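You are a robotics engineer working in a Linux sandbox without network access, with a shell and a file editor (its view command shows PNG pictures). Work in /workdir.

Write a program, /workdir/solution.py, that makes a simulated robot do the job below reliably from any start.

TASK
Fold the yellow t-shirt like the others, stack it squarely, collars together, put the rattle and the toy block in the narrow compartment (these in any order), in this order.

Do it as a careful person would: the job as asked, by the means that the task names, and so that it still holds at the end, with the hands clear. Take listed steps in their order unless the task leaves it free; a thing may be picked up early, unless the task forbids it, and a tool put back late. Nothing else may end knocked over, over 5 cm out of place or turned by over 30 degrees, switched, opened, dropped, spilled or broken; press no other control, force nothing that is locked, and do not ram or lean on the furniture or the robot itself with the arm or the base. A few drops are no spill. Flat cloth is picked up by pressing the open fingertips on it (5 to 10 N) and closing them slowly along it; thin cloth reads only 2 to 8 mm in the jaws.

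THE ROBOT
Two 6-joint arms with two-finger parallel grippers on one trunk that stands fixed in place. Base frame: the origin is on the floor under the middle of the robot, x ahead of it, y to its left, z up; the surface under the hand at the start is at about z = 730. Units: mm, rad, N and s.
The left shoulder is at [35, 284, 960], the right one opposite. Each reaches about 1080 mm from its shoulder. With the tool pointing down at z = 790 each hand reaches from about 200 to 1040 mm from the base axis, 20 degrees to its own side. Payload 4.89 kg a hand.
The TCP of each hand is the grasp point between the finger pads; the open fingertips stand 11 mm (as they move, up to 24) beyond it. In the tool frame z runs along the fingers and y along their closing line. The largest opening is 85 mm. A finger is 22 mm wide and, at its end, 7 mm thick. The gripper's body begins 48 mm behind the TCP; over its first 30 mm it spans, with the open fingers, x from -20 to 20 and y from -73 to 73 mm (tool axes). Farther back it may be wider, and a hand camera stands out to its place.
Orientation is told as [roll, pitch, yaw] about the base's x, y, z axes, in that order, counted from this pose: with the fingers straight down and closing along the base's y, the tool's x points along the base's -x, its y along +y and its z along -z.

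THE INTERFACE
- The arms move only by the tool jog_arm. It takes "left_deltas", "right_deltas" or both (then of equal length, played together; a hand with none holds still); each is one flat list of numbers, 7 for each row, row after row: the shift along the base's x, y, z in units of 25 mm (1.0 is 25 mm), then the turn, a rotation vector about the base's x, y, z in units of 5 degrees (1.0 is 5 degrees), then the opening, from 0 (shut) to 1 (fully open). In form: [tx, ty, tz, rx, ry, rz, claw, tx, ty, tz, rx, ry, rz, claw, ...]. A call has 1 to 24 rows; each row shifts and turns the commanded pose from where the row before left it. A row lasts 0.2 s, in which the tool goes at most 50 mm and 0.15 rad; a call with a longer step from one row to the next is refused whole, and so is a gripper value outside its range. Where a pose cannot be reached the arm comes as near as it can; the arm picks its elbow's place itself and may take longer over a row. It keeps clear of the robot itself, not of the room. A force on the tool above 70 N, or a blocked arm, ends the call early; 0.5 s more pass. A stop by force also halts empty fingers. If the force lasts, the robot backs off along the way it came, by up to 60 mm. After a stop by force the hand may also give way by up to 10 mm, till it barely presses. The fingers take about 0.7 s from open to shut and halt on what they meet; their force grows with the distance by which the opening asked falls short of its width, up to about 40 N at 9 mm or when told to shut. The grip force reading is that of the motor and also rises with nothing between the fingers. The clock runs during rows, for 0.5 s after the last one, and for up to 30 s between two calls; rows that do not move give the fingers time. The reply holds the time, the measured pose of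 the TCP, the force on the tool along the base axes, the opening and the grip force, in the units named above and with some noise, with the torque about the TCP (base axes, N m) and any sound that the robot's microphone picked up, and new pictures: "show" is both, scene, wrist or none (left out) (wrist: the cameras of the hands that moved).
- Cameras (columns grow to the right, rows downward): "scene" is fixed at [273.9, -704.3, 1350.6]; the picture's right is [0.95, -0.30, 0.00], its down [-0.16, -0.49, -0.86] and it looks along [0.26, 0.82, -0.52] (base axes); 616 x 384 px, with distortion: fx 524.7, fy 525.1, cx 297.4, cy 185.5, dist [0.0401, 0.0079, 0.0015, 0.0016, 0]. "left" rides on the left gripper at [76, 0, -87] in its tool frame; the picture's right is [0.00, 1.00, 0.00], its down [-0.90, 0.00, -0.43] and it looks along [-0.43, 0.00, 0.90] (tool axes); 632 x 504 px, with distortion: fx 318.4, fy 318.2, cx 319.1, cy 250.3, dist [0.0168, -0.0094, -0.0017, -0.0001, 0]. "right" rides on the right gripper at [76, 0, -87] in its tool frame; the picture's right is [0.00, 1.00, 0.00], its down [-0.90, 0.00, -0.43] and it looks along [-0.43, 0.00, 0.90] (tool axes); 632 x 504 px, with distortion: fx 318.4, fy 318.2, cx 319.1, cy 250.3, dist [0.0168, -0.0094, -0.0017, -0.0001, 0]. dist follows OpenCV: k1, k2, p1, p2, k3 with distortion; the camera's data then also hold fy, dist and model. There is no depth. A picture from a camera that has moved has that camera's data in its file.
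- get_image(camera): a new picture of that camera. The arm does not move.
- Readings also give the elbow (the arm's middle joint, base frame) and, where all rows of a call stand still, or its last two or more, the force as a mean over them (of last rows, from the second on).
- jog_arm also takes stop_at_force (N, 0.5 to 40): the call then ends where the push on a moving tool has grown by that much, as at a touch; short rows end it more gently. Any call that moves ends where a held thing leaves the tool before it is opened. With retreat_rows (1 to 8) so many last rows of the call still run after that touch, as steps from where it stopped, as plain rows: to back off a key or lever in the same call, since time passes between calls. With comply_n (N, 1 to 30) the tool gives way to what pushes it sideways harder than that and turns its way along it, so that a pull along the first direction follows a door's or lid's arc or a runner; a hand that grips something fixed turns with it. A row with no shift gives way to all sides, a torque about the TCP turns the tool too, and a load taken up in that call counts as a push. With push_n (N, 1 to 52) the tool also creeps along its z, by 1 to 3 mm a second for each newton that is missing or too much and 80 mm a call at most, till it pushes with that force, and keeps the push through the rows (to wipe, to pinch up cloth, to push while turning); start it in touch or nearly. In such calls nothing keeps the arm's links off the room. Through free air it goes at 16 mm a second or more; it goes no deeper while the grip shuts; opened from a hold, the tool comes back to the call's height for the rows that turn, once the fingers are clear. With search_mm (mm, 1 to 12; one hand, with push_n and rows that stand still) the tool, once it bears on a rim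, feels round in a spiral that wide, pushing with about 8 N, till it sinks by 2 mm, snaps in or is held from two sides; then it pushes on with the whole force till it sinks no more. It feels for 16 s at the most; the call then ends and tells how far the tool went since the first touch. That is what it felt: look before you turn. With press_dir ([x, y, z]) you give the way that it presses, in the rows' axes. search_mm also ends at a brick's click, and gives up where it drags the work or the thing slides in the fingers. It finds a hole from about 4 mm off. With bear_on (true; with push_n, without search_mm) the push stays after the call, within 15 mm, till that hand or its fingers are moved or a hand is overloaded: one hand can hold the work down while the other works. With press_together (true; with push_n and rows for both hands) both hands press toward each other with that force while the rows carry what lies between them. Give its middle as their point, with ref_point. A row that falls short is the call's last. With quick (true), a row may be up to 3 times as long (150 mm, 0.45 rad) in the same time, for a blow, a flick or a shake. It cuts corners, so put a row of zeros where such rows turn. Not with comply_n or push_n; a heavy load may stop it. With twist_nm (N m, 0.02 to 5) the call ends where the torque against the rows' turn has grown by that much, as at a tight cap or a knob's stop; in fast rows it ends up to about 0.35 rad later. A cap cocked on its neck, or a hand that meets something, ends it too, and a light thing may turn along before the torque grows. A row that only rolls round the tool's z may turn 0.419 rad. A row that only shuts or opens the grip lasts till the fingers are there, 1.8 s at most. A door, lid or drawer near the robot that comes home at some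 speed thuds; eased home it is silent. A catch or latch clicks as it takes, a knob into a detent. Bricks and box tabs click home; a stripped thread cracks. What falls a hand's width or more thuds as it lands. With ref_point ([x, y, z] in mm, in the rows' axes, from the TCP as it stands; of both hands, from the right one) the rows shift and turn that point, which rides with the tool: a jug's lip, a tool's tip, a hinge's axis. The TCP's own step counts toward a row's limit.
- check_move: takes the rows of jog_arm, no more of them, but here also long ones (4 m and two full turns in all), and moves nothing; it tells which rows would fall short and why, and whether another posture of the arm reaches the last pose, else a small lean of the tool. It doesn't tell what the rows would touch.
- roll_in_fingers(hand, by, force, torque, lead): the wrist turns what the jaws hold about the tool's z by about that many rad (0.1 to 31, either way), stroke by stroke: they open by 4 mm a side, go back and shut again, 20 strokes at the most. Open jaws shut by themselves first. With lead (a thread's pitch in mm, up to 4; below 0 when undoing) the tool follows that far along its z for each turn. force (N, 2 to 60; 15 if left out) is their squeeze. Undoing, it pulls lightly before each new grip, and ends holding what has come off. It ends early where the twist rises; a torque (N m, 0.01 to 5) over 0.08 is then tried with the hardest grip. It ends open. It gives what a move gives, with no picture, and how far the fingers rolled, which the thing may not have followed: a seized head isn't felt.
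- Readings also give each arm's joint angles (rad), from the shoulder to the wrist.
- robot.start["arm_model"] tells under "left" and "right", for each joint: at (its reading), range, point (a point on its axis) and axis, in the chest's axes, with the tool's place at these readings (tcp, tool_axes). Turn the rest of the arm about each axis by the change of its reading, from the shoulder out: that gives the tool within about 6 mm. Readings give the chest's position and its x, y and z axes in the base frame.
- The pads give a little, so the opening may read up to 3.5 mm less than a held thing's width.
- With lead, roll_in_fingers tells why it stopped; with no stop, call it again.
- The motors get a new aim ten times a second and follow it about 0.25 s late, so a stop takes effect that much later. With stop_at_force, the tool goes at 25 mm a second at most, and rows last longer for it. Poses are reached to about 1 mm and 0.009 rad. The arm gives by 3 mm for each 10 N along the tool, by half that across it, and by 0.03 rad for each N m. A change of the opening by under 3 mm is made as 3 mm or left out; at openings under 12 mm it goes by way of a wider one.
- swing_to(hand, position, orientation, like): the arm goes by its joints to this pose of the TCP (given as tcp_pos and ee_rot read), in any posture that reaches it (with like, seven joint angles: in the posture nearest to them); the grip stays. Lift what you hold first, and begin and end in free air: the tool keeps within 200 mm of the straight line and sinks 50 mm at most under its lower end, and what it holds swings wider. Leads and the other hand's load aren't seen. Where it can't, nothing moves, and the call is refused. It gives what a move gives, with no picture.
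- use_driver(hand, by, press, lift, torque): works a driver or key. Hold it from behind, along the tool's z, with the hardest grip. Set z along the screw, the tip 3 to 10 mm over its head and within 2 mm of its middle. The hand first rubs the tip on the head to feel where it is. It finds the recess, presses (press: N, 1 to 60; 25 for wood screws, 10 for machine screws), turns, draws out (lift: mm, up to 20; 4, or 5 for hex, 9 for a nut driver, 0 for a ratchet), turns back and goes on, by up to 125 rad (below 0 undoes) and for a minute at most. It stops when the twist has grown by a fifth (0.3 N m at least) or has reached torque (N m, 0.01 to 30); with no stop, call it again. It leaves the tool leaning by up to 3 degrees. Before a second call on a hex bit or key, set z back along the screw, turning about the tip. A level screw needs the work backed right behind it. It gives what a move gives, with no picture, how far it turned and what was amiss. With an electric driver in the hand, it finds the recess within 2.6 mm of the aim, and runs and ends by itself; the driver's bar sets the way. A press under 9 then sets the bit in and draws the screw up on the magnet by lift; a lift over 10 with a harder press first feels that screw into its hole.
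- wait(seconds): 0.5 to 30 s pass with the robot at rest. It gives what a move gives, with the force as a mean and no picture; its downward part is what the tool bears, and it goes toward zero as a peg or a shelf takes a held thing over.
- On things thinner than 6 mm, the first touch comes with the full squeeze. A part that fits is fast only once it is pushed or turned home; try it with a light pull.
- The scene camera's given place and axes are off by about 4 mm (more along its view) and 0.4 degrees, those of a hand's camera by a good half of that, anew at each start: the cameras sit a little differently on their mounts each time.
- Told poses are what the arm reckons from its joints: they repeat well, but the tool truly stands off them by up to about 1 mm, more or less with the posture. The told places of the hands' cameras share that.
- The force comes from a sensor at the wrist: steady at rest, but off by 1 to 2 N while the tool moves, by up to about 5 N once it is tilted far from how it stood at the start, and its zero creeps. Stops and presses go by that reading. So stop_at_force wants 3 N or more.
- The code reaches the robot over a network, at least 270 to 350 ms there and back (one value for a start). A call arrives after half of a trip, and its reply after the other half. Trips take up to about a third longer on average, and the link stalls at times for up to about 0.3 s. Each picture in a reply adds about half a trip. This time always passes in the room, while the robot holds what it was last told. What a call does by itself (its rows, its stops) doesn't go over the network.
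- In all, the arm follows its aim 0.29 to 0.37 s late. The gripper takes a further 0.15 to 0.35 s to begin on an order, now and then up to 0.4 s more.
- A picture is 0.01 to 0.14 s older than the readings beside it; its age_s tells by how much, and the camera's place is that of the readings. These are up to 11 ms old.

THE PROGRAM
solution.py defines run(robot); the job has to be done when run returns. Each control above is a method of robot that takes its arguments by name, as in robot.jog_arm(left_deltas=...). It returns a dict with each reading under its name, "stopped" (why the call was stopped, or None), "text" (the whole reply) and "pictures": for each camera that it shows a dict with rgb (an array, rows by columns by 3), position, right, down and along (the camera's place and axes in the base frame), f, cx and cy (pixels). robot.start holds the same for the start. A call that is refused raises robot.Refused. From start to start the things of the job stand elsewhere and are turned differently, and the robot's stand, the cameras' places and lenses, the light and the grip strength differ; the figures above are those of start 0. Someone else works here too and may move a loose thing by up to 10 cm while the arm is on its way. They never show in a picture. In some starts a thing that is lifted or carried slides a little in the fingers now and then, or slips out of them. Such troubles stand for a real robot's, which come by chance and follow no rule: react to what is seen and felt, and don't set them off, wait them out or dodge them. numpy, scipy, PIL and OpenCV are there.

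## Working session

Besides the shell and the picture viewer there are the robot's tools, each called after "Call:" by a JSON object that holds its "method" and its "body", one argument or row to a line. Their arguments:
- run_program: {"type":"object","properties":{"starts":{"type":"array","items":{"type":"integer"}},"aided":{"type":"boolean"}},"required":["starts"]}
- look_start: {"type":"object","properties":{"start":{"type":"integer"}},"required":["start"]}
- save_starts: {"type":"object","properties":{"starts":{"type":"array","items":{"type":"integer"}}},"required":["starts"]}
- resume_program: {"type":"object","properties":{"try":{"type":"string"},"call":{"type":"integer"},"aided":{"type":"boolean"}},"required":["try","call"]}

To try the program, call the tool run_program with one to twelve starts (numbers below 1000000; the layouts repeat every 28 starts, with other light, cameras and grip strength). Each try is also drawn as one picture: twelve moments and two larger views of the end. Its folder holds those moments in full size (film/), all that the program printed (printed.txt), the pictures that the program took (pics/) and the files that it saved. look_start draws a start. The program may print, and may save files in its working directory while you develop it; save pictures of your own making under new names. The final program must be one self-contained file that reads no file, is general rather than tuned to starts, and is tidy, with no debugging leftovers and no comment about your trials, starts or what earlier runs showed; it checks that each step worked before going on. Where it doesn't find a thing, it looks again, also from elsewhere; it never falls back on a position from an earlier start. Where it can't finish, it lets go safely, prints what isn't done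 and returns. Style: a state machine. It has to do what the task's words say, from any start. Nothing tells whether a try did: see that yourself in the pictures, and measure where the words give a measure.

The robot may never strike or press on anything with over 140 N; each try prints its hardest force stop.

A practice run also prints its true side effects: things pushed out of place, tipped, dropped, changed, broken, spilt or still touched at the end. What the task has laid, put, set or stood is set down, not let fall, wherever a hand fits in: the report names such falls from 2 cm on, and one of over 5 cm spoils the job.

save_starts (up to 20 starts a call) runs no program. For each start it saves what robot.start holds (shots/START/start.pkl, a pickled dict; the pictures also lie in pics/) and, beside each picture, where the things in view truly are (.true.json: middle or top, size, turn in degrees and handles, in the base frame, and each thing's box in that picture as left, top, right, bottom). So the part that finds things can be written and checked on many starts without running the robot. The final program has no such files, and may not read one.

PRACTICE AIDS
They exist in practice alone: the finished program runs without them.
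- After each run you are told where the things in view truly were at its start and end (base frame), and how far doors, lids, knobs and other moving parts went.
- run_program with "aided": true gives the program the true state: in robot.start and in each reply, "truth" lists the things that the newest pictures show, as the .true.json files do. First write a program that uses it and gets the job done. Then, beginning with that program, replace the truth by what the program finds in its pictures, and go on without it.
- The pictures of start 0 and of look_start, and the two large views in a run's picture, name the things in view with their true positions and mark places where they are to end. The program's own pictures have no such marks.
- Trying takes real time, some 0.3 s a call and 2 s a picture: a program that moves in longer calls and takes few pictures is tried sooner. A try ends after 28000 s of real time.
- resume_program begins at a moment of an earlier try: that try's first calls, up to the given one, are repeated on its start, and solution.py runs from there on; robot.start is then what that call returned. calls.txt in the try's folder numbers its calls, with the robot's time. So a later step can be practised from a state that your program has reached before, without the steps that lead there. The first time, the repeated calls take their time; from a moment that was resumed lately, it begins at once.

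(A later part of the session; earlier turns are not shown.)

View /workdir/tmp/a.png

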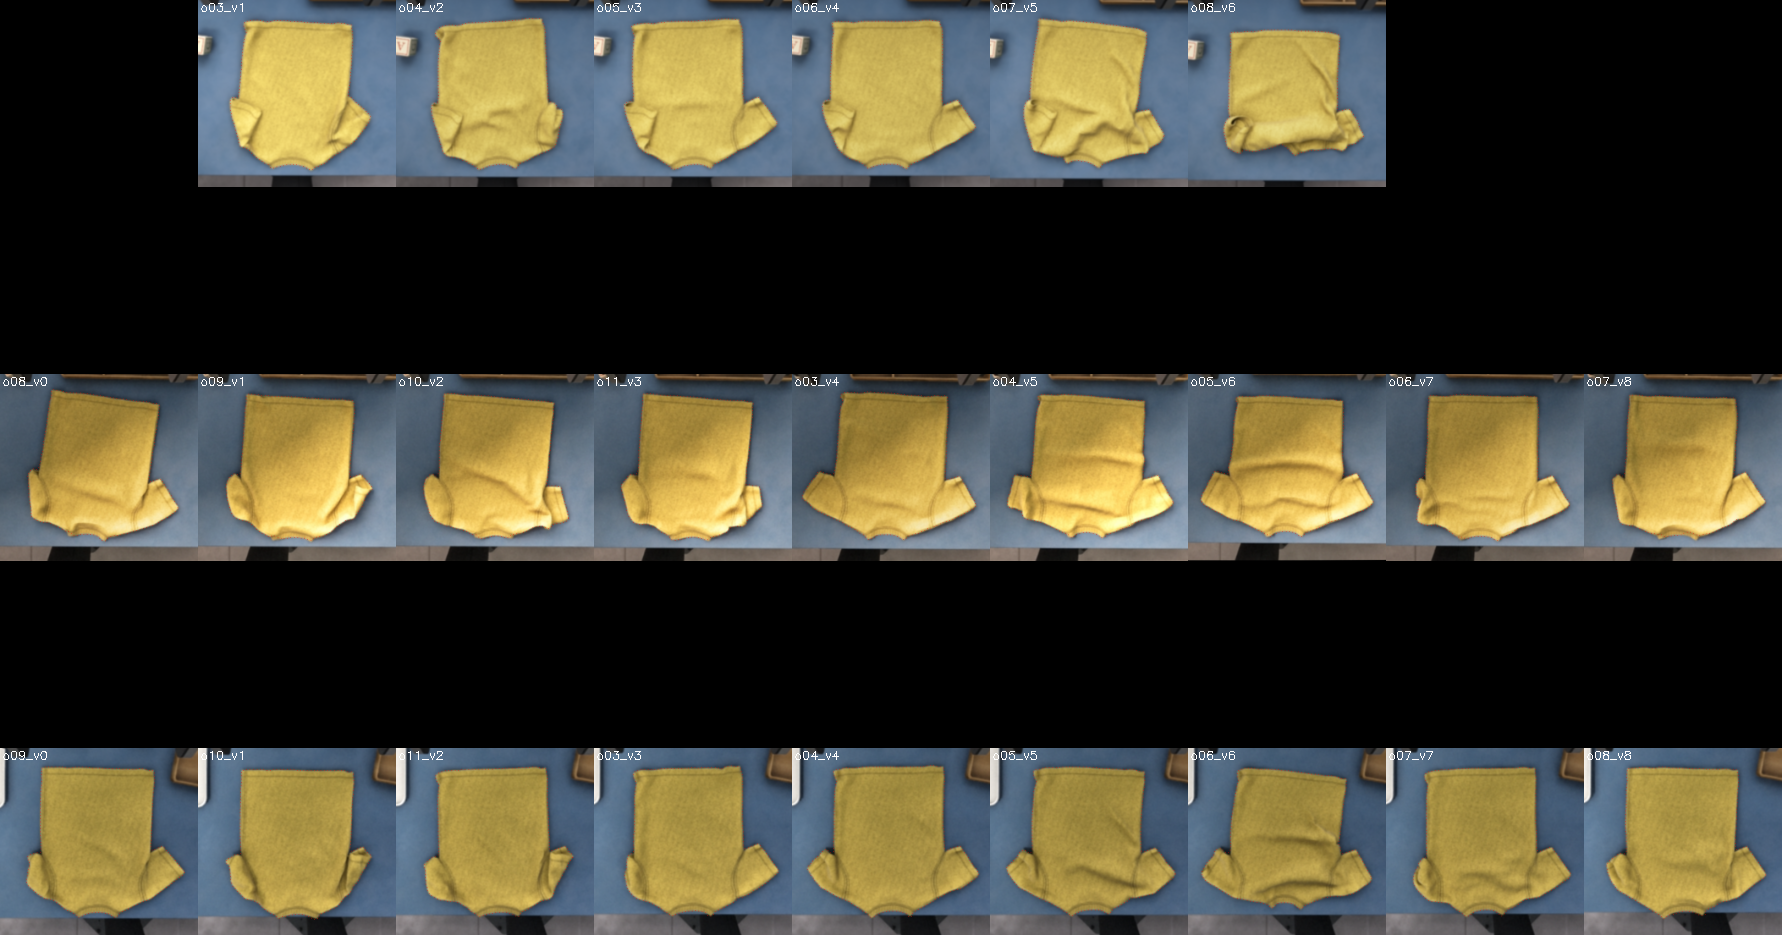

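```bash
cd /workdir && wc -l src/*.py && cat src/10_base.py src/20_arm.py src/30_motion.py
```

```text
   69 src/10_base.py
  224 src/20_arm.py
  134 src/30_motion.py
  254 src/40_vision.py
  110 src/50_shirt.py
  157 src/60_moves.py
  458 src/70_job.py
 1406 total
"""Folds the yellow t-shirt, stacks it on the pile and puts the two toys into the narrow compartment.

Lengths are in mm and angles in rad, in the base frame. A pose of a hand is the vector
[x, y, z, yaw, lean_x, lean_y]: the lean is the tilt of the fingers from straight down, as a
level vector that points the way they tilt.
"""
import collections
import enum
import itertools
import math

import cv2
import numpy as np
from scipy import ndimage, optimize
from scipy.spatial.transform import Rotation

HANDS = ("left", "right")
OTHER = {"left": "right", "right": "left"}
SIDE = {"left": 1, "right": -1}
TABLE = 730.0
rad = math.radians


class Setback(Exception):
    """A step did not work out; the job goes on from a new look at things."""


class Missed(Setback):
    """The fingers closed on nothing, so the same step can be tried again."""


# ---------------------------------------------------------------- plane geometry

def heading(angle):
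    return np.array([math.cos(angle), math.sin(angle)])


def angle_of(vector):
    return math.atan2(vector[1], vector[0])


def wrap(angle, period=2 * math.pi):
    return (angle + period / 2) % period - period / 2


def distance(a, b):
    return math.hypot(a[0] - b[0], a[1] - b[1])


class Frame:
    """A place and a direction on the table: s runs along the direction, t to its left."""

    def __init__(self, x, y, angle):
        self.origin, self.angle = np.array([x, y], float), float(angle)
        self.axes = np.array([heading(angle), heading(angle + math.pi / 2)])

    def at(self, s, t):
        return self.place([s, t])

    def place(self, points):
        return self.origin + np.asarray(points, float) @ self.axes

    def moved(self, shift, turn=0.0):
        return Frame(*(self.origin + shift), self.angle + turn)

    def local(self, points):
        return (np.asarray(points, float) - self.origin) @ self.axes.T


# ---------------------------------------------------------------- model of the arms

SHOULDER = {"left": np.array([60.0, 420.0, 960.0]), "right": np.array([60.0, -420.0, 960.0])}
UPPER_ARM, FOREARM, WRIST_OFFSET, WRIST_LINK, HAND_LENGTH = 425.0, 392.0, 133.0, 100.0, 242.0
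LINK_RADII = np.array([75, 95, 62, 85, 42, 44, 46, 48, 30, 18, 28], float)
CAMERA_OFFSET = np.array([-76.0, 0.0, 87.0])
CAMERA_TILT = rad(25.5)
TRUNK_FRONT = 175.0
LEAST_GAP = 14.0
CRUISE = 860.0
PARKED = {"left": np.array([330.0, 680.0, 1050.0, 0, 0, 0]), "right": np.array([400.0, -420.0, 1030.0, 0, 0, 0])}


def pose_at(point, z, yaw=0.0, lean=(0.0, 0.0)):
    return np.array([point[0], point[1], z, yaw, lean[0], lean[1]], float)


def raised(pose, z):
    return pose_at(pose, z, pose[3], pose[4:])


def turn_of(pose):
    """The matrix that turns the hand from pointing straight down to this pose."""
    c, s = math.cos(pose[3]), math.sin(pose[3])
    lean = cv2.Rodrigues(np.array([pose[5], -pose[4], 0.0]))[0]
    return lean @ np.array([[c, -s, 0], [s, c, 0], [0, 0, 1]])


def backed_off(pose, length):
    return np.r_[pose[:3] + length * turn_of(pose)[:, 2], pose[3:]]


def links(hand, pose, most=811.0):
    """The arm at this pose as segments with LINK_RADII round them; None if it can't get there."""
    turn, base, side = turn_of(pose), SHOULDER[hand], SIDE[hand]
    tcp, up = pose[:3], turn[:, 2]
    wrist = tcp + HAND_LENGTH * up
    radius = distance(wrist, base)
    if radius < 200:
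        return None
    azimuth = angle_of(wrist - base) + side * math.asin(WRIST_OFFSET / radius)
    c, s = math.cos(azimuth), math.sin(azimuth)
    ahead, inward = np.array([c, s, 0]), side * np.array([s, -c, 0])
    link = ahead * up[2] - np.array([0, 0, up @ ahead])
    link /= np.linalg.norm(link)
    knee = wrist - WRIST_LINK * link
    out, height = (knee - base) @ ahead, knee[2] - base[2]
    span = math.hypot(out, height)
    roll = pose[3] - azimuth
    roll += wrap(math.atan2(-link @ turn[:, 1], link @ turn[:, 0]) - roll)
    camera = tcp + turn @ CAMERA_OFFSET
    if not (170 < span < most and out > 110 and abs(roll) < rad(170) and camera[2] > TABLE + 72):
        return None
    rise = math.atan2(height, out) + math.acos((UPPER_ARM ** 2 + span ** 2 - FOREARM ** 2) / (2 * UPPER_ARM * span))
    elbow = base + UPPER_ARM * (math.cos(rise) * ahead + np.array([0, 0, math.sin(rise)]))
    jaws = 35 * turn[:, 1]
    segments = np.array([
        [base - [0, 0, 160], base],
        [base, base + 160 * inward],
        [base + 138 * inward, elbow + 138 * inward],
        [elbow + 20 * inward, elbow + 147 * inward],
        [elbow + 7 * inward, knee - 126 * inward],
        [knee - 146 * inward, knee],
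        [knee - 10 * link, wrist + 10 * link],
        [wrist + 20 * up, tcp + 125 * up],
        [tcp + 75 * up - jaws, tcp + 75 * up + jaws],
        [tcp + 50 * up, tcp - 8 * up],
        [tcp + 120 * up, camera],
    ])
    ends = segments[5:].reshape(-1, 3)
    at_trunk = (ends[:, 0] - np.repeat(LINK_RADII[5:], 2) < TRUNK_FRONT) & (ends[:, 2] < 900)
    return None if at_trunk.any() else segments


def gap_between(first, second):
    """The least distance between the surfaces of two arms."""
    shares = np.linspace(0, 1, 9)[:, None]
    points = first[:, None, 0] + shares * (first[:, None, 1] - first[:, None, 0])
    starts, runs = second[:, 0], second[:, 1] - second[:, 0]
    offsets = points[:, :, None] - starts
    along = np.clip((offsets * runs).sum(-1) / (runs * runs).sum(-1), 0, 1)
    gaps = np.linalg.norm(offsets - along[..., None] * runs, axis=-1)
    return (gaps - LINK_RADII[:, None, None] - LINK_RADII).min()


def clears(arm, room, height):
    """Whether the arm passes over things of this height or keeps away from them."""
    points = arm[:, None, 0] + np.linspace(0, 1, 5)[:, None] * (arm[:, None, 1] - arm[:, None, 0])
    radii = LINK_RADII[:, None]
    return ((points[..., 2] - radii > TABLE + height) | (room(points[..., :2]) > radii + 5)).all()


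def leaned_into_reach(hand, pose, most=rad(66)):
    """The pose with the least added lean, out from the shoulder or in to it, that the arm reaches."""
    radius = distance(pose, SHOULDER[hand])
    if radius > 1090:
        return None
    outward = (pose[:2] - SHOULDER[hand][:2]) / radius * (1 if radius > 500 else -1)
    for extra in np.arange(0, most + 1e-6, rad(3)):
        leaned = np.r_[pose[:4], pose[4:] + extra * outward]
        if math.hypot(*leaned[4:]) < rad(68) and links(hand, leaned) is not None:
            return leaned
    return None


def steps_between(start, goal, pace, turn=0.13):
    change = goal - start
    return max(1, math.ceil(np.linalg.norm(change[:3]) / pace), math.ceil(np.linalg.norm(change[3:]) / turn))


def free_route(hand, start, goal, other_pose):
    """Way points from start to goal, over the things on the table and clear of the other arm."""
    other = links(OTHER[hand], other_pose, 816.9)
    first, last = (leaned_into_reach(hand, raised(pose, max(pose[2], CRUISE))) for pose in (start, goal))
    if first is None or last is None:
        return None
    middle = (first + last) / 2
    inward = pose_at(0.75 * middle[:2] + 0.25 * PARKED[hand][:2], middle[2], middle[3], middle[4:])
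    home = pose_at(PARKED[hand], PARKED[hand][2], middle[3])
    ahead = pose_at(SHOULDER[hand][:2] * [1, 0.5] + [480, 0], max(middle[2], 950), middle[3])
    for detour in ([], [inward], [ahead], [home]):
        route = [start, first, *detour, last, goal]
        poses = [pose for a, b in zip(route, route[1:]) for pose in np.linspace(a, b, steps_between(a, b, 50, 0.3) + 1)[1:]]
        least = LEAST_GAP
        here = links(hand, start, 816.9)
        if here is not None and other is not None:
            least = min(least, gap_between(here, other) - 3)
        arms = (links(hand, pose, 816.0) for pose in poses)
        if all(arm is not None and (other is None or gap_between(arm, other) > least) for arm in arms):
            return [b for a, b in zip(route, route[1:]) if np.abs(b - a).max() > 1e-6] or [goal]
    return None


def viewpoint(hand, point, height, yaw=0.0):
    """(tilt, pose) from which the hand's camera looks at the point, as nearly from above as it can."""
    azimuth = angle_of(np.asarray(point) - SHOULDER[hand][:2])
    for tilt in np.radians([0, 7, 14, 21, 28, 35, 42, 49]):
        for way in (yaw, (yaw + azimuth) / 2, azimuth):
            pose = pose_at(point - height * math.sin(tilt) * heading(way), TABLE + height * math.cos(tilt),
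                           way, (tilt - CAMERA_TILT) * heading(way))
            pose[:3] -= turn_of(pose) @ CAMERA_OFFSET
            if links(hand, pose) is not None:
                return tilt + 0.5 * abs(way - yaw), pose
    return None


# ---------------------------------------------------------------- planning what the hands carry

class Carry:
    """What one hand is to do: grip at a point, closing along a direction, and go through stops.

    A stop is (point, z, turn), the turn counted from the grip. The closing direction may be
    off by slack. At the grip the hand leans only about its closing line, so that both fingers
    touch alike; at the stops it may lean by more_lean to reach them. fits(hand, grip) may rule
    out a grip.
    """

    def __init__(self, point, closing, stops, slack=0.0, z=TABLE + 31, most_lean=rad(32), more_lean=rad(66), fits=None):
        self.point, self.closing, self.stops, self.fits = np.asarray(point, float), closing, stops, fits
        self.slack, self.z, self.most_lean, self.more_lean = slack, z, most_lean, more_lean

    def ways(self, hand, most=24):
        """The best ways to do it, as (cost, poses); the poses are hover, grip and the stops."""
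        offs = [off for off in np.radians([0, 15, -15, 30, -30, 45, -45, 55, -55, 70, -70, 90]) if abs(off) <= self.slack + 1e-6]
        leans = [lean for lean in np.radians([0, 10, -10, 20, -20, 30, -30, 40, -40, 50, -50, 57, -57, 63, -63])
                 if abs(lean) <= self.most_lean]
        azimuth = angle_of(self.point - SHOULDER[hand][:2])
        choices = [(abs(off) / 0.4 + (lean / 0.25) ** 2 + 0.05 * abs(wrap(self.closing + off + flip - azimuth)),
                    azimuth + wrap(self.closing + off + flip - azimuth), lean)
                   for off in offs for flip in (math.pi / 2, -math.pi / 2) for lean in leans]
        found = []
        for cost, yaw, lean in sorted(choices):
            short = 8 * math.tan(lean) * heading(yaw)
            grip = pose_at(self.point - short, self.z, yaw, lean * heading(yaw))
            if links(hand, grip) is None or (self.fits and not self.fits(hand, grip)):
                continue
            hover = leaned_into_reach(hand, backed_off(grip, 95), rad(12))
            poses = None if hover is None else self.from_grip(hand, grip)
            if poses is not None:
                found.append((cost + poses[0], [hover, grip] + poses[1]))
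                if len(found) == most:
                    break
        return sorted(found, key=lambda way: way[0])

    def from_grip(self, hand, grip):
        """(cost, poses) of the stops for a hand that grips in this pose, or None."""
        poses, added = [], 0.0
        for point, z, turn in self.stops:
            spin = Frame(0, 0, turn)
            wanted = pose_at(point + spin.place(grip[:2] - self.point), z, grip[3] + turn, spin.place(grip[4:]))
            pose = leaned_into_reach(hand, wanted, self.more_lean)
            if pose is None:
                return None
            poses.append(pose)
            added = max(added, distance(pose[4:], wanted[4:]))
        return added / 0.4, poses


def agree(ways):
    """From each hand's ways, (cost, {hand: poses}) of the best in which the arms stay apart, or None."""
    if len(ways) == 1:
        (hand, options), = ways.items()
        return (options[0][0], {hand: options[0][1]}) if options else None
    arms = {}

    def arms_of(hand, index):
        if (hand, index) not in arms:
            arms[hand, index] = [links(hand, pose, 816.9) for pose in ways[hand][index][1]]
        return arms[hand, index]

    pairs = itertools.product(range(len(ways["left"])), range(len(ways["right"])))
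    for i, j in sorted(pairs, key=lambda pair: ways["left"][pair[0]][0] + ways["right"][pair[1]][0]):
        if all(a is None or b is None or gap_between(a, b) > LEAST_GAP
               for a, b in zip(arms_of("left", i), arms_of("right", j))):
            return ways["left"][i][0] + ways["right"][j][0], {"left": ways["left"][i][1], "right": ways["right"][j][1]}
    return None


def best_plan(alternatives):
    """The cheapest plan for one of the alternatives, each a dict of hand: Carry; None if there is none."""
    plans = [agree({hand: carry.ways(hand) for hand, carry in carries.items()}) for carries in alternatives]
    return min((plan for plan in plans if plan), key=lambda plan: plan[0], default=None)


# ---------------------------------------------------------------- driving the arms

class Arms:
    """Moves the hands through poses and keeps the newest readings."""

    def __init__(self, robot):
        self.robot, self.reading = robot, robot.start
        self.opening = {hand: min(1.0, self.width(hand) / 84) if self.width(hand) > 10 else 0.0 for hand in HANDS}

    def width(self, hand):
        return self.reading[f"{hand}_gripper_width"]

    def holds(self, hand):
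        return self.opening[hand] == 0 and self.width(hand) > 0.7

    def pose(self, hand):
        turn = Rotation.from_euler("xyz", self.reading[f"{hand}_ee_rot"]).as_matrix()
        level = -turn[:2, 2]
        size = np.linalg.norm(level)
        lean = level * math.atan2(size, turn[2, 2]) / max(size, 1e-9)
        yaw = angle_of((turn_of(np.r_[0, 0, 0, 0, lean]).T @ turn)[:2, 0])
        joints = self.reading[f"{hand}_joint angles"]
        rough = SIDE[hand] * (joints[6] - joints[0])
        return np.r_[self.reading[f"{hand}_tcp_pos"], rough + wrap(yaw - rough), lean]

    def jog(self, rows, **options):
        """Plays the rows. Returns True if a touch that was asked for ended them."""
        count = len(next(iter(rows.values())))
        for first in range(0, count, 24):
            deltas = {f"{hand}_deltas": np.ravel(some[first:first + 24]).tolist() for hand, some in rows.items()}
            try:
                self.reading = self.robot.jog_arm(**deltas, **options)
            except self.robot.Refused as refusal:
                raise Setback(f"a move was refused: {refusal}") from refusal
            if self.reading["stopped"]:
                if "stop_at_force" in options:
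                    return True
                raise Setback(f"a move was stopped: {self.reading['stopped']}")
            if any("out of reach" in key for key in self.reading):
                raise Setback("a hand fell short of its aim")
        return False

    def follow(self, paths, pace=45.0, rest=0, **options):
        """Takes the hands together through their lists of poses, at most pace mm a row."""
        here = {hand: self.pose(hand) for hand in paths}
        rows = {hand: [] for hand in paths}
        for goals in zip(*paths.values()):
            count = max(steps_between(here[hand], goal, pace) for hand, goal in zip(paths, goals))
            for hand, goal in zip(paths, goals):
                for pose in np.linspace(here[hand], goal, count + 1)[1:]:
                    turn = Rotation.from_matrix(turn_of(pose) @ turn_of(here[hand]).T).as_rotvec()
                    rows[hand].append([*(pose[:3] - here[hand][:3]) / 25, *turn / rad(5), self.opening[hand]])
                    here[hand] = pose
        for hand in paths:
            rows[hand] += [[0] * 6 + [self.opening[hand]]] * rest
        return self.jog(rows, **options)

    def set_jaws(self, hands, openings, **options):
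        for hand in hands:
            self.opening[hand] = openings[-1]
        self.jog({hand: [[0] * 6 + [opening] for opening in openings] for hand in hands}, **options)

    def routes_to(self, goals):
        for order in itertools.permutations(goals):
            here, routes = {hand: self.pose(hand) for hand in HANDS}, []
            for hand in order:
                routes.append((hand, free_route(hand, here[hand], goals[hand], here[OTHER[hand]])))
                here[hand] = goals[hand]
            if all(route for _, route in routes):
                return routes
        return None

    def travel(self, goals, opening=None):
        """Brings the hands, one after the other, through free air to their goals."""
        routes = self.routes_to(goals)
        if routes is None:
            self.park([hand for hand in HANDS if not self.holds(hand)])
            routes = self.routes_to(goals)
        if routes is None:
            raise Setback("there is no free way for a hand")
        for hand, route in routes:
            if opening is not None:
                self.opening[hand] = opening
            self.follow({hand: route})

    def park(self, hands):
        away = [hand for hand in hands if np.abs((self.pose(hand) - PARKED[hand]) * [1, 1, 1, 50, 50, 50]).max() > 10]
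        for hand, route in self.routes_to({hand: PARKED[hand] for hand in away}) or []:
            self.follow({hand: route})

    def picture(self, hand):
        """A picture from the hand's camera; its fingers must be wide open."""
        if self.width(hand) < 82:
            self.set_jaws([hand], [1.0, 1.0])
        return self.robot.get_image(camera=hand)["pictures"][hand]

    def look(self, point, height=440.0, yaw=0.0, hands=HANDS):
        """A picture of the point, taken by the free hand that sees it best."""
        views = {hand: viewpoint(hand, np.asarray(point, float), height, yaw) for hand in hands if not self.holds(hand)}
        views = {hand: view for hand, view in views.items() if view}
        if not views:
            raise Setback("no camera can be brought to the place")
        hand = min(views, key=lambda hand: views[hand][0] + abs(distance(point, SHOULDER[hand]) - 550) / 2000)
        if not self.holds(OTHER[hand]):
            self.park([OTHER[hand]])
        if self.routes_to({hand: views[hand][1]}) is None and not self.holds(OTHER[hand]):
            self.park(HANDS)
        self.travel({hand: views[hand][1]}, opening=1.0)
        return self.picture(hand)

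    def pinch(self, plan, opening=0.35, force=6):
        """Presses the fingertips on the cloth at the plan's grips and closes them along it."""
        self.travel({hand: poses[0] for hand, poses in plan.items()}, opening)
        self.follow({hand: [poses[1]] for hand, poses in plan.items()}, pace=35)
        self.set_jaws(plan, [opening, opening, opening / 2, 0.0], push_n=force)
        if not all(self.holds(hand) for hand in plan):
            self.let_go(HANDS if len(plan) == 2 else list(plan))
            raise Missed("the cloth was missed")

    def carry(self, paths, pace=35.0, rest=0):
        self.follow(paths, pace, rest)
        if not all(self.holds(hand) for hand in paths):
            raise Setback("what was carried has slipped from the fingers")

    def let_go(self, hands, opening=0.42):
        """Opens the fingers and draws them up and away."""
        self.set_jaws(hands, [opening] * 3)
        above = {hand: self.pose(hand) for hand in hands}
        for hand, pose in above.items():
            higher = leaned_into_reach(hand, raised(backed_off(pose, 40), pose[2] + 70))
            above[hand] = [backed_off(pose, 70) if higher is None else higher]
        self.follow(above, pace=35)
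```

```bash
cd /workdir && cat src/40_vision.py
```

```text
# ---------------------------------------------------------------- seeing

FINGER_IN_PICTURE = np.array([(-330, 138), (-270, 136), (-217, 114), (-178, 61), (-136, 39), (-105, 41),
                              (-101, 96), (-143, 185), (-132, 215), (-84, 196), (0, 196), (0, 300), (-330, 300)])


def disc(size):
    return cv2.getStructuringElement(cv2.MORPH_ELLIPSE, (int(size) | 1, int(size) | 1))


def opened(mask, size):
    return cv2.morphologyEx(mask.astype(np.uint8), cv2.MORPH_OPEN, disc(size)).astype(bool)


def closed(mask, size):
    return cv2.morphologyEx(mask.astype(np.uint8), cv2.MORPH_CLOSE, disc(size)).astype(bool)


def grown(mask, size):
    return cv2.dilate(mask.astype(np.uint8), disc(size)).astype(bool)


def part_with_most(mask, weight):
    """The connected part of the mask that holds the most weight."""
    labels, count = ndimage.label(mask)
    if count == 0 or not (mask & weight).any():
        return np.zeros_like(mask)
    return labels == 1 + np.argmax(ndimage.sum(weight, labels, range(1, count + 1)))


class Grid:
    """Square cells on a level plane; arrays over it are indexed [y, x]."""

    def __init__(self, centre, half, cell):
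        self.cell, self.corner = cell, np.asarray(centre, float) - half
        columns, rows = (2 * np.broadcast_to(half, 2) / cell).astype(int)
        self.points = self.corner + cell * np.stack(np.meshgrid(np.arange(columns), np.arange(rows)), -1)

    def index(self, points):
        return (np.asarray(points) - self.corner) / self.cell

    def sample(self, field, points):
        index = self.index(points)
        return ndimage.map_coordinates(field, [index[..., 1].ravel(), index[..., 0].ravel()], order=1,
                                       mode="nearest").reshape(index.shape[:-1])

    def drawn(self, polygons):
        mask = np.zeros(self.points.shape[:2], np.uint8)
        for polygon in polygons:
            cv2.fillConvexPoly(mask, cv2.convexHull(np.round(16 * self.index(polygon)).astype(np.int32)), 1, shift=4)
        return mask.astype(bool)


class TopView:
    """A hand camera's picture, laid on a grid at height z and sorted by colour."""

    def __init__(self, picture, grid, z=TABLE):
        self.grid, self.z, self.eye = grid, z, np.asarray(picture["position"], float)
        rays = np.dstack([grid.points, np.full(grid.points.shape[:2], z)]) - self.eye
        depth = np.maximum(rays @ picture["along"], 1e-3)
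        x, y = np.clip(rays @ picture["right"] / depth, -1.4, 1.4), np.clip(rays @ picture["down"] / depth, -1.4, 1.4)
        k1, k2, p1, p2, k3 = picture.get("dist", np.zeros(5))
        r2 = x * x + y * y
        radial = 1 + r2 * (k1 + r2 * (k2 + r2 * k3))
        u = picture["cx"] + picture["f"] * (x * radial + 2 * p1 * x * y + p2 * (r2 + 2 * x * x))
        v = picture["cy"] + picture.get("fy", picture["f"]) * (y * radial + p1 * (r2 + 2 * y * y) + 2 * p2 * x * y)
        u, v = u.astype(np.float32), v.astype(np.float32)
        free = np.ones(picture["rgb"].shape[:2], np.uint8)
        for mirror in (1, -1):
            finger = FINGER_IN_PICTURE * [mirror, 1] + [picture["cx"], picture["cy"]]
            cv2.fillPoly(free, [finger.astype(np.int32)], 0)
        self.seen = cv2.remap(cv2.erode(free, disc(7), borderValue=0), u, v, cv2.INTER_NEAREST).astype(bool)
        self.rgb = cv2.remap(cv2.GaussianBlur(picture["rgb"].astype(np.float32), (0, 0), 0.8), u, v, cv2.INTER_LINEAR)
        self.bright = self.rgb.max(2) + 1
        self.red = (self.rgb[..., 0] - self.rgb[..., 1]) / self.bright
        self.green = (self.rgb[..., 1] - self.rgb[..., 2]) / self.bright

    def table(self):
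        return self.seen & (self.red < -0.02) & (self.green < -0.02) & (self.red + self.green < -0.09)

    def wood(self):
        return self.seen & (self.red > 0.05) & (self.green > 0.55 * self.red) & (self.red + self.green > 0.17)

    def pink(self):
        return self.seen & (self.red > 0.05) & (self.green < 0.4 * self.red) & (self.green > -0.5 * self.red)

    def leaf(self):
        return self.seen & (self.red < -0.07) & (self.green > 0.08)

    def shirt(self):
        """The yellow cloth, with its print and the places where the light burns it white."""
        yellow = self.seen & (self.green > 1.75 * self.red + 0.04) & (self.red > -0.06) & (self.green > 0.05)
        core = yellow & (self.green > 0.2) & (self.green > 2.3 * self.red)
        burnt = self.seen & (self.rgb[..., :2].min(2) > 225) & (self.red + self.green > -0.04) & (self.red < 0.05)
        mask = opened(closed(yellow | burnt, 5 / self.grid.cell), 5 / self.grid.cell)
        mask = part_with_most(mask, core)
        in_shade = closed(mask, 36 / self.grid.cell) & self.seen & (self.green > 0.15) & (self.red > -0.06)
        mask = ndimage.binary_fill_holes(opened(mask | in_shade, 5 / self.grid.cell))
        return mask & ((mask & core).sum() * self.grid.cell ** 2 > 1500)

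    def silhouette(self, solids):
        """Where convex solids, each a set of points in space, cover the grid as the camera sees them."""
        return self.grid.drawn([self.eye[:2] + (points[:, :2] - self.eye[:2]) * (self.eye[2] - self.z) /
                                (self.eye[2] - points[:, 2:]) for points in solids])

    def fit(self, mask, solids, guesses):
        """(score up to 1, Frame) of the model whose silhouette matches the mask best."""
        sign = np.where(mask, 1, -1) * self.seen

        def score(place):
            frame = Frame(*place)
            inside = self.silhouette([np.c_[frame.place(points[:, :2]), points[:, 2]] for points in solids])
            rim = grown(inside, 17 / self.grid.cell) & ~inside
            return (sign[inside].sum() - 2 * (mask & rim).sum()) / max(inside.sum(), 1)

        best, place = max(((score(guess), tuple(guess)) for guess in guesses))
        size = max(np.abs(points[:, :2]).max() for points in solids)
        for step in (8, 4, 2, 1, 0.5):
            moves = np.vstack([np.eye(3), -np.eye(3)]) * [step, step, step / size]
            for _ in range(12):
                better, there = max((score(place + move), tuple(place + move)) for move in moves)
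                if better <= best:
                    break
                best, place = better, there
        return best, Frame(*place)


def box(length, width, bottom, top):
    return np.array(list(itertools.product((-length / 2, length / 2), (-width / 2, width / 2), (bottom, top))))


def egg(s, z, length, radius):
    return np.array([[s + length * math.cos(a), radius * math.sin(a) * math.cos(b), z + radius * math.sin(a) * math.sin(b)]
                     for a in np.linspace(0, math.pi, 7) for b in np.linspace(0, 2 * math.pi, 10, endpoint=False)])


# The tray's frame points the way the collars do; the narrow compartment lies at one of its ends.
TRAY = [box(240, 320, TABLE, TABLE + 26)]
TRAY_FLOOR = TABLE + 5
COMPARTMENT_OFFSET = 109.0
PILE_TOP = TABLE + 45
TOY_SOLIDS = {
    "toy block": [box(40, 40, TABLE, TABLE + 40)],
    "rattle": [egg(30, TABLE + 18.5, 21, 18.5), egg(-42, TABLE + 12, 10, 12),
               np.vstack([egg(10, TABLE + 17, 1, 6.5), egg(-36, TABLE + 13, 1, 6.5)])],
}


def find_pile(picture, near, half):
    """The frame of the top shirt of the pile, pointing to its collar; None if it isn't wholly in view."""
    view = TopView(picture, Grid(near, half, max(1.0, half / 200)), PILE_TOP - 6)
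    cell = view.grid.cell
    pink = opened(view.pink(), 7 / cell)
    mask = ndimage.binary_fill_holes(closed(part_with_most(pink, pink), 15 / cell))
    if not 17000 < mask.sum() * cell ** 2 < 34000 or (grown(mask, 7 / cell) & ~view.seen).any():
        return None
    points = view.grid.points[mask]
    centre, _, angle = cv2.minAreaRect(points.astype(np.float32))
    inner = ~grown(~mask, 25 / cell)
    stem, blossom = inner & view.leaf(), opened(inner & ~pink & ~view.leaf(), 9 / cell)
    way = 0.0
    if stem.any() and blossom.any():
        way = angle_of(view.grid.points[blossom].mean(0) - view.grid.points[stem].mean(0))
    frame = Frame(*centre, way + wrap(rad(angle) - way, math.pi / 2))
    for _ in range(2):
        local = frame.local(points)
        stations = np.arange(-45, 46, 5)
        middles = [np.mean(np.percentile(local[np.abs(local[:, 0] - s) < 2.5 * cell, 1], [0, 100])) for s in stations]
        slope, shift = np.polyfit(stations, middles, 1)
        frame = Frame(*frame.at(np.mean(np.percentile(local[:, 0], [0.2, 99.8])), shift), frame.angle + slope)
    return frame


def find_tray(picture, pile):
    """The frame of the tray round the pile, or None."""
    view = TopView(picture, Grid(pile.origin, 300, 2.0))
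    stack = view.silhouette([np.c_[pile.place(corners[:, :2]), corners[:, 2]] for corners in [box(185, 175, TABLE, PILE_TOP)]])
    mask = closed(opened(view.wood(), 3) & ~view.shirt() | stack, 11)
    score, frame = view.fit(ndimage.binary_fill_holes(mask), TRAY, [[*pile.at(0, t), pile.angle] for t in (52, -52)])
    return frame if score > 0.6 else None


def find_toys(picture, near, half, allowed):
    """{name: (score, Frame)} of the toys that lie wholly in view, where allowed(points) is true."""
    wide = TopView(picture, Grid(near, half, 2.0), TABLE + 15)
    things = opened(closed(wide.seen & ~wide.table(), 3), 3) & allowed(wide.grid.points)
    labels, count = ndimage.label(things)
    found = {}
    for blob in (labels == label for label in range(1, count + 1)):
        warm = (wide.red + wide.green)[blob].mean()
        if not 1100 < blob.sum() * 4 < 6000 or warm < 0.05 or (grown(blob, 3) & ~wide.seen).any():
            continue
        centre = wide.grid.points[blob].mean(0)
        view = TopView(picture, Grid(centre, 90, 1.0), TABLE + 15)
        mask = closed(view.seen & ~view.table() & (view.red + view.green > -0.12), 3) & allowed(view.grid.points)
        mask &= wide.grid.sample(grown(blob, 5).astype(float), view.grid.points) > 0.5
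        fits = [(*view.fit(ndimage.binary_fill_holes(mask), solids, [[*centre, a] for a in np.arange(0, period, 0.26)]), name)
                for (name, solids), period in zip(TOY_SOLIDS.items(), (math.pi / 2, 2 * math.pi))]
        score, frame, name = max(fits, key=lambda fit: fit[0])
        if score > max(0.48, found.get(name, (0,))[0]):
            found[name] = score, frame
    return found


class TableMap:
    """What is known of the table: its edges and the room between the things that stay on it."""

    def __init__(self):
        self.grid = Grid((700, 200), (600, 950), 4.0)
        self.bare, self.cloth, self.taken = (np.zeros(self.grid.points.shape[:2], bool) for _ in range(3))
        self.front = self.back = self.right = self.tall = None

    def add(self, picture):
        view = TopView(picture, self.grid)
        self.bare |= opened(view.table(), 3)
        self.cloth |= view.shirt()

    def find_edges(self, tray):
        """Finds the front and the back edge. Nothing is put down to the right of the tray."""
        self.right = tray.place(TRAY[0][:, :2])[:, 1].min()
        top = part_with_most(closed(self.bare, 3), self.bare) & (self.grid.points[..., 1] > self.right)
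        xs = np.where(top, self.grid.points[..., 0], np.nan)[top.sum(1) > 40]
        if len(xs) < 50:
            raise Setback("the table isn't seen")
        self.front, self.back = np.percentile(np.nanmin(xs, 1), 25), np.percentile(np.nanmax(xs, 1), 85)

    def inside(self, points):
        """How far the points lie inside the table's edges."""
        x, y = np.moveaxis(np.asarray(points), -1, 0)
        return np.minimum.reduce([x - self.front, self.back - x, y - self.right])

    def under(self, *trays):
        """The cells that a tray covers on its way between these frames."""
        return self.grid.drawn([np.vstack([tray.place(TRAY[0][:, :2]) for tray in trays])])

    def settle(self, tray, toys):
        """Marks the cells of the things that stay; those at the back of the table count as tall."""
        free = self.bare | grown(self.cloth | self.under(tray), 13) | (self.inside(self.grid.points) < 10)
        for frame in toys:
            free |= np.linalg.norm(self.grid.points - frame.origin, axis=-1) < 75
        self.taken = ~closed(free, 7)
        self.tall = self.room(self.taken & (self.grid.points[..., 0] > self.front + 470))

    def room(self, cells):
        """A function that tells how far points are from the nearest of these cells."""
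        field = self.grid.cell * ndimage.distance_transform_edt(~cells) if cells.any() else np.full(cells.shape, 1e4)
        return lambda points: self.grid.sample(field, points)

    def in_the_way(self, tray, toys):
        """A function that tells how far points are from the things that stay, the tray and these toys."""
        shapes = [toy.place(np.vstack(TOY_SOLIDS[name])[:, :2]) for name, toy in toys.items()]
        return self.room(self.taken | self.under(tray) | self.grid.drawn(shapes))
```

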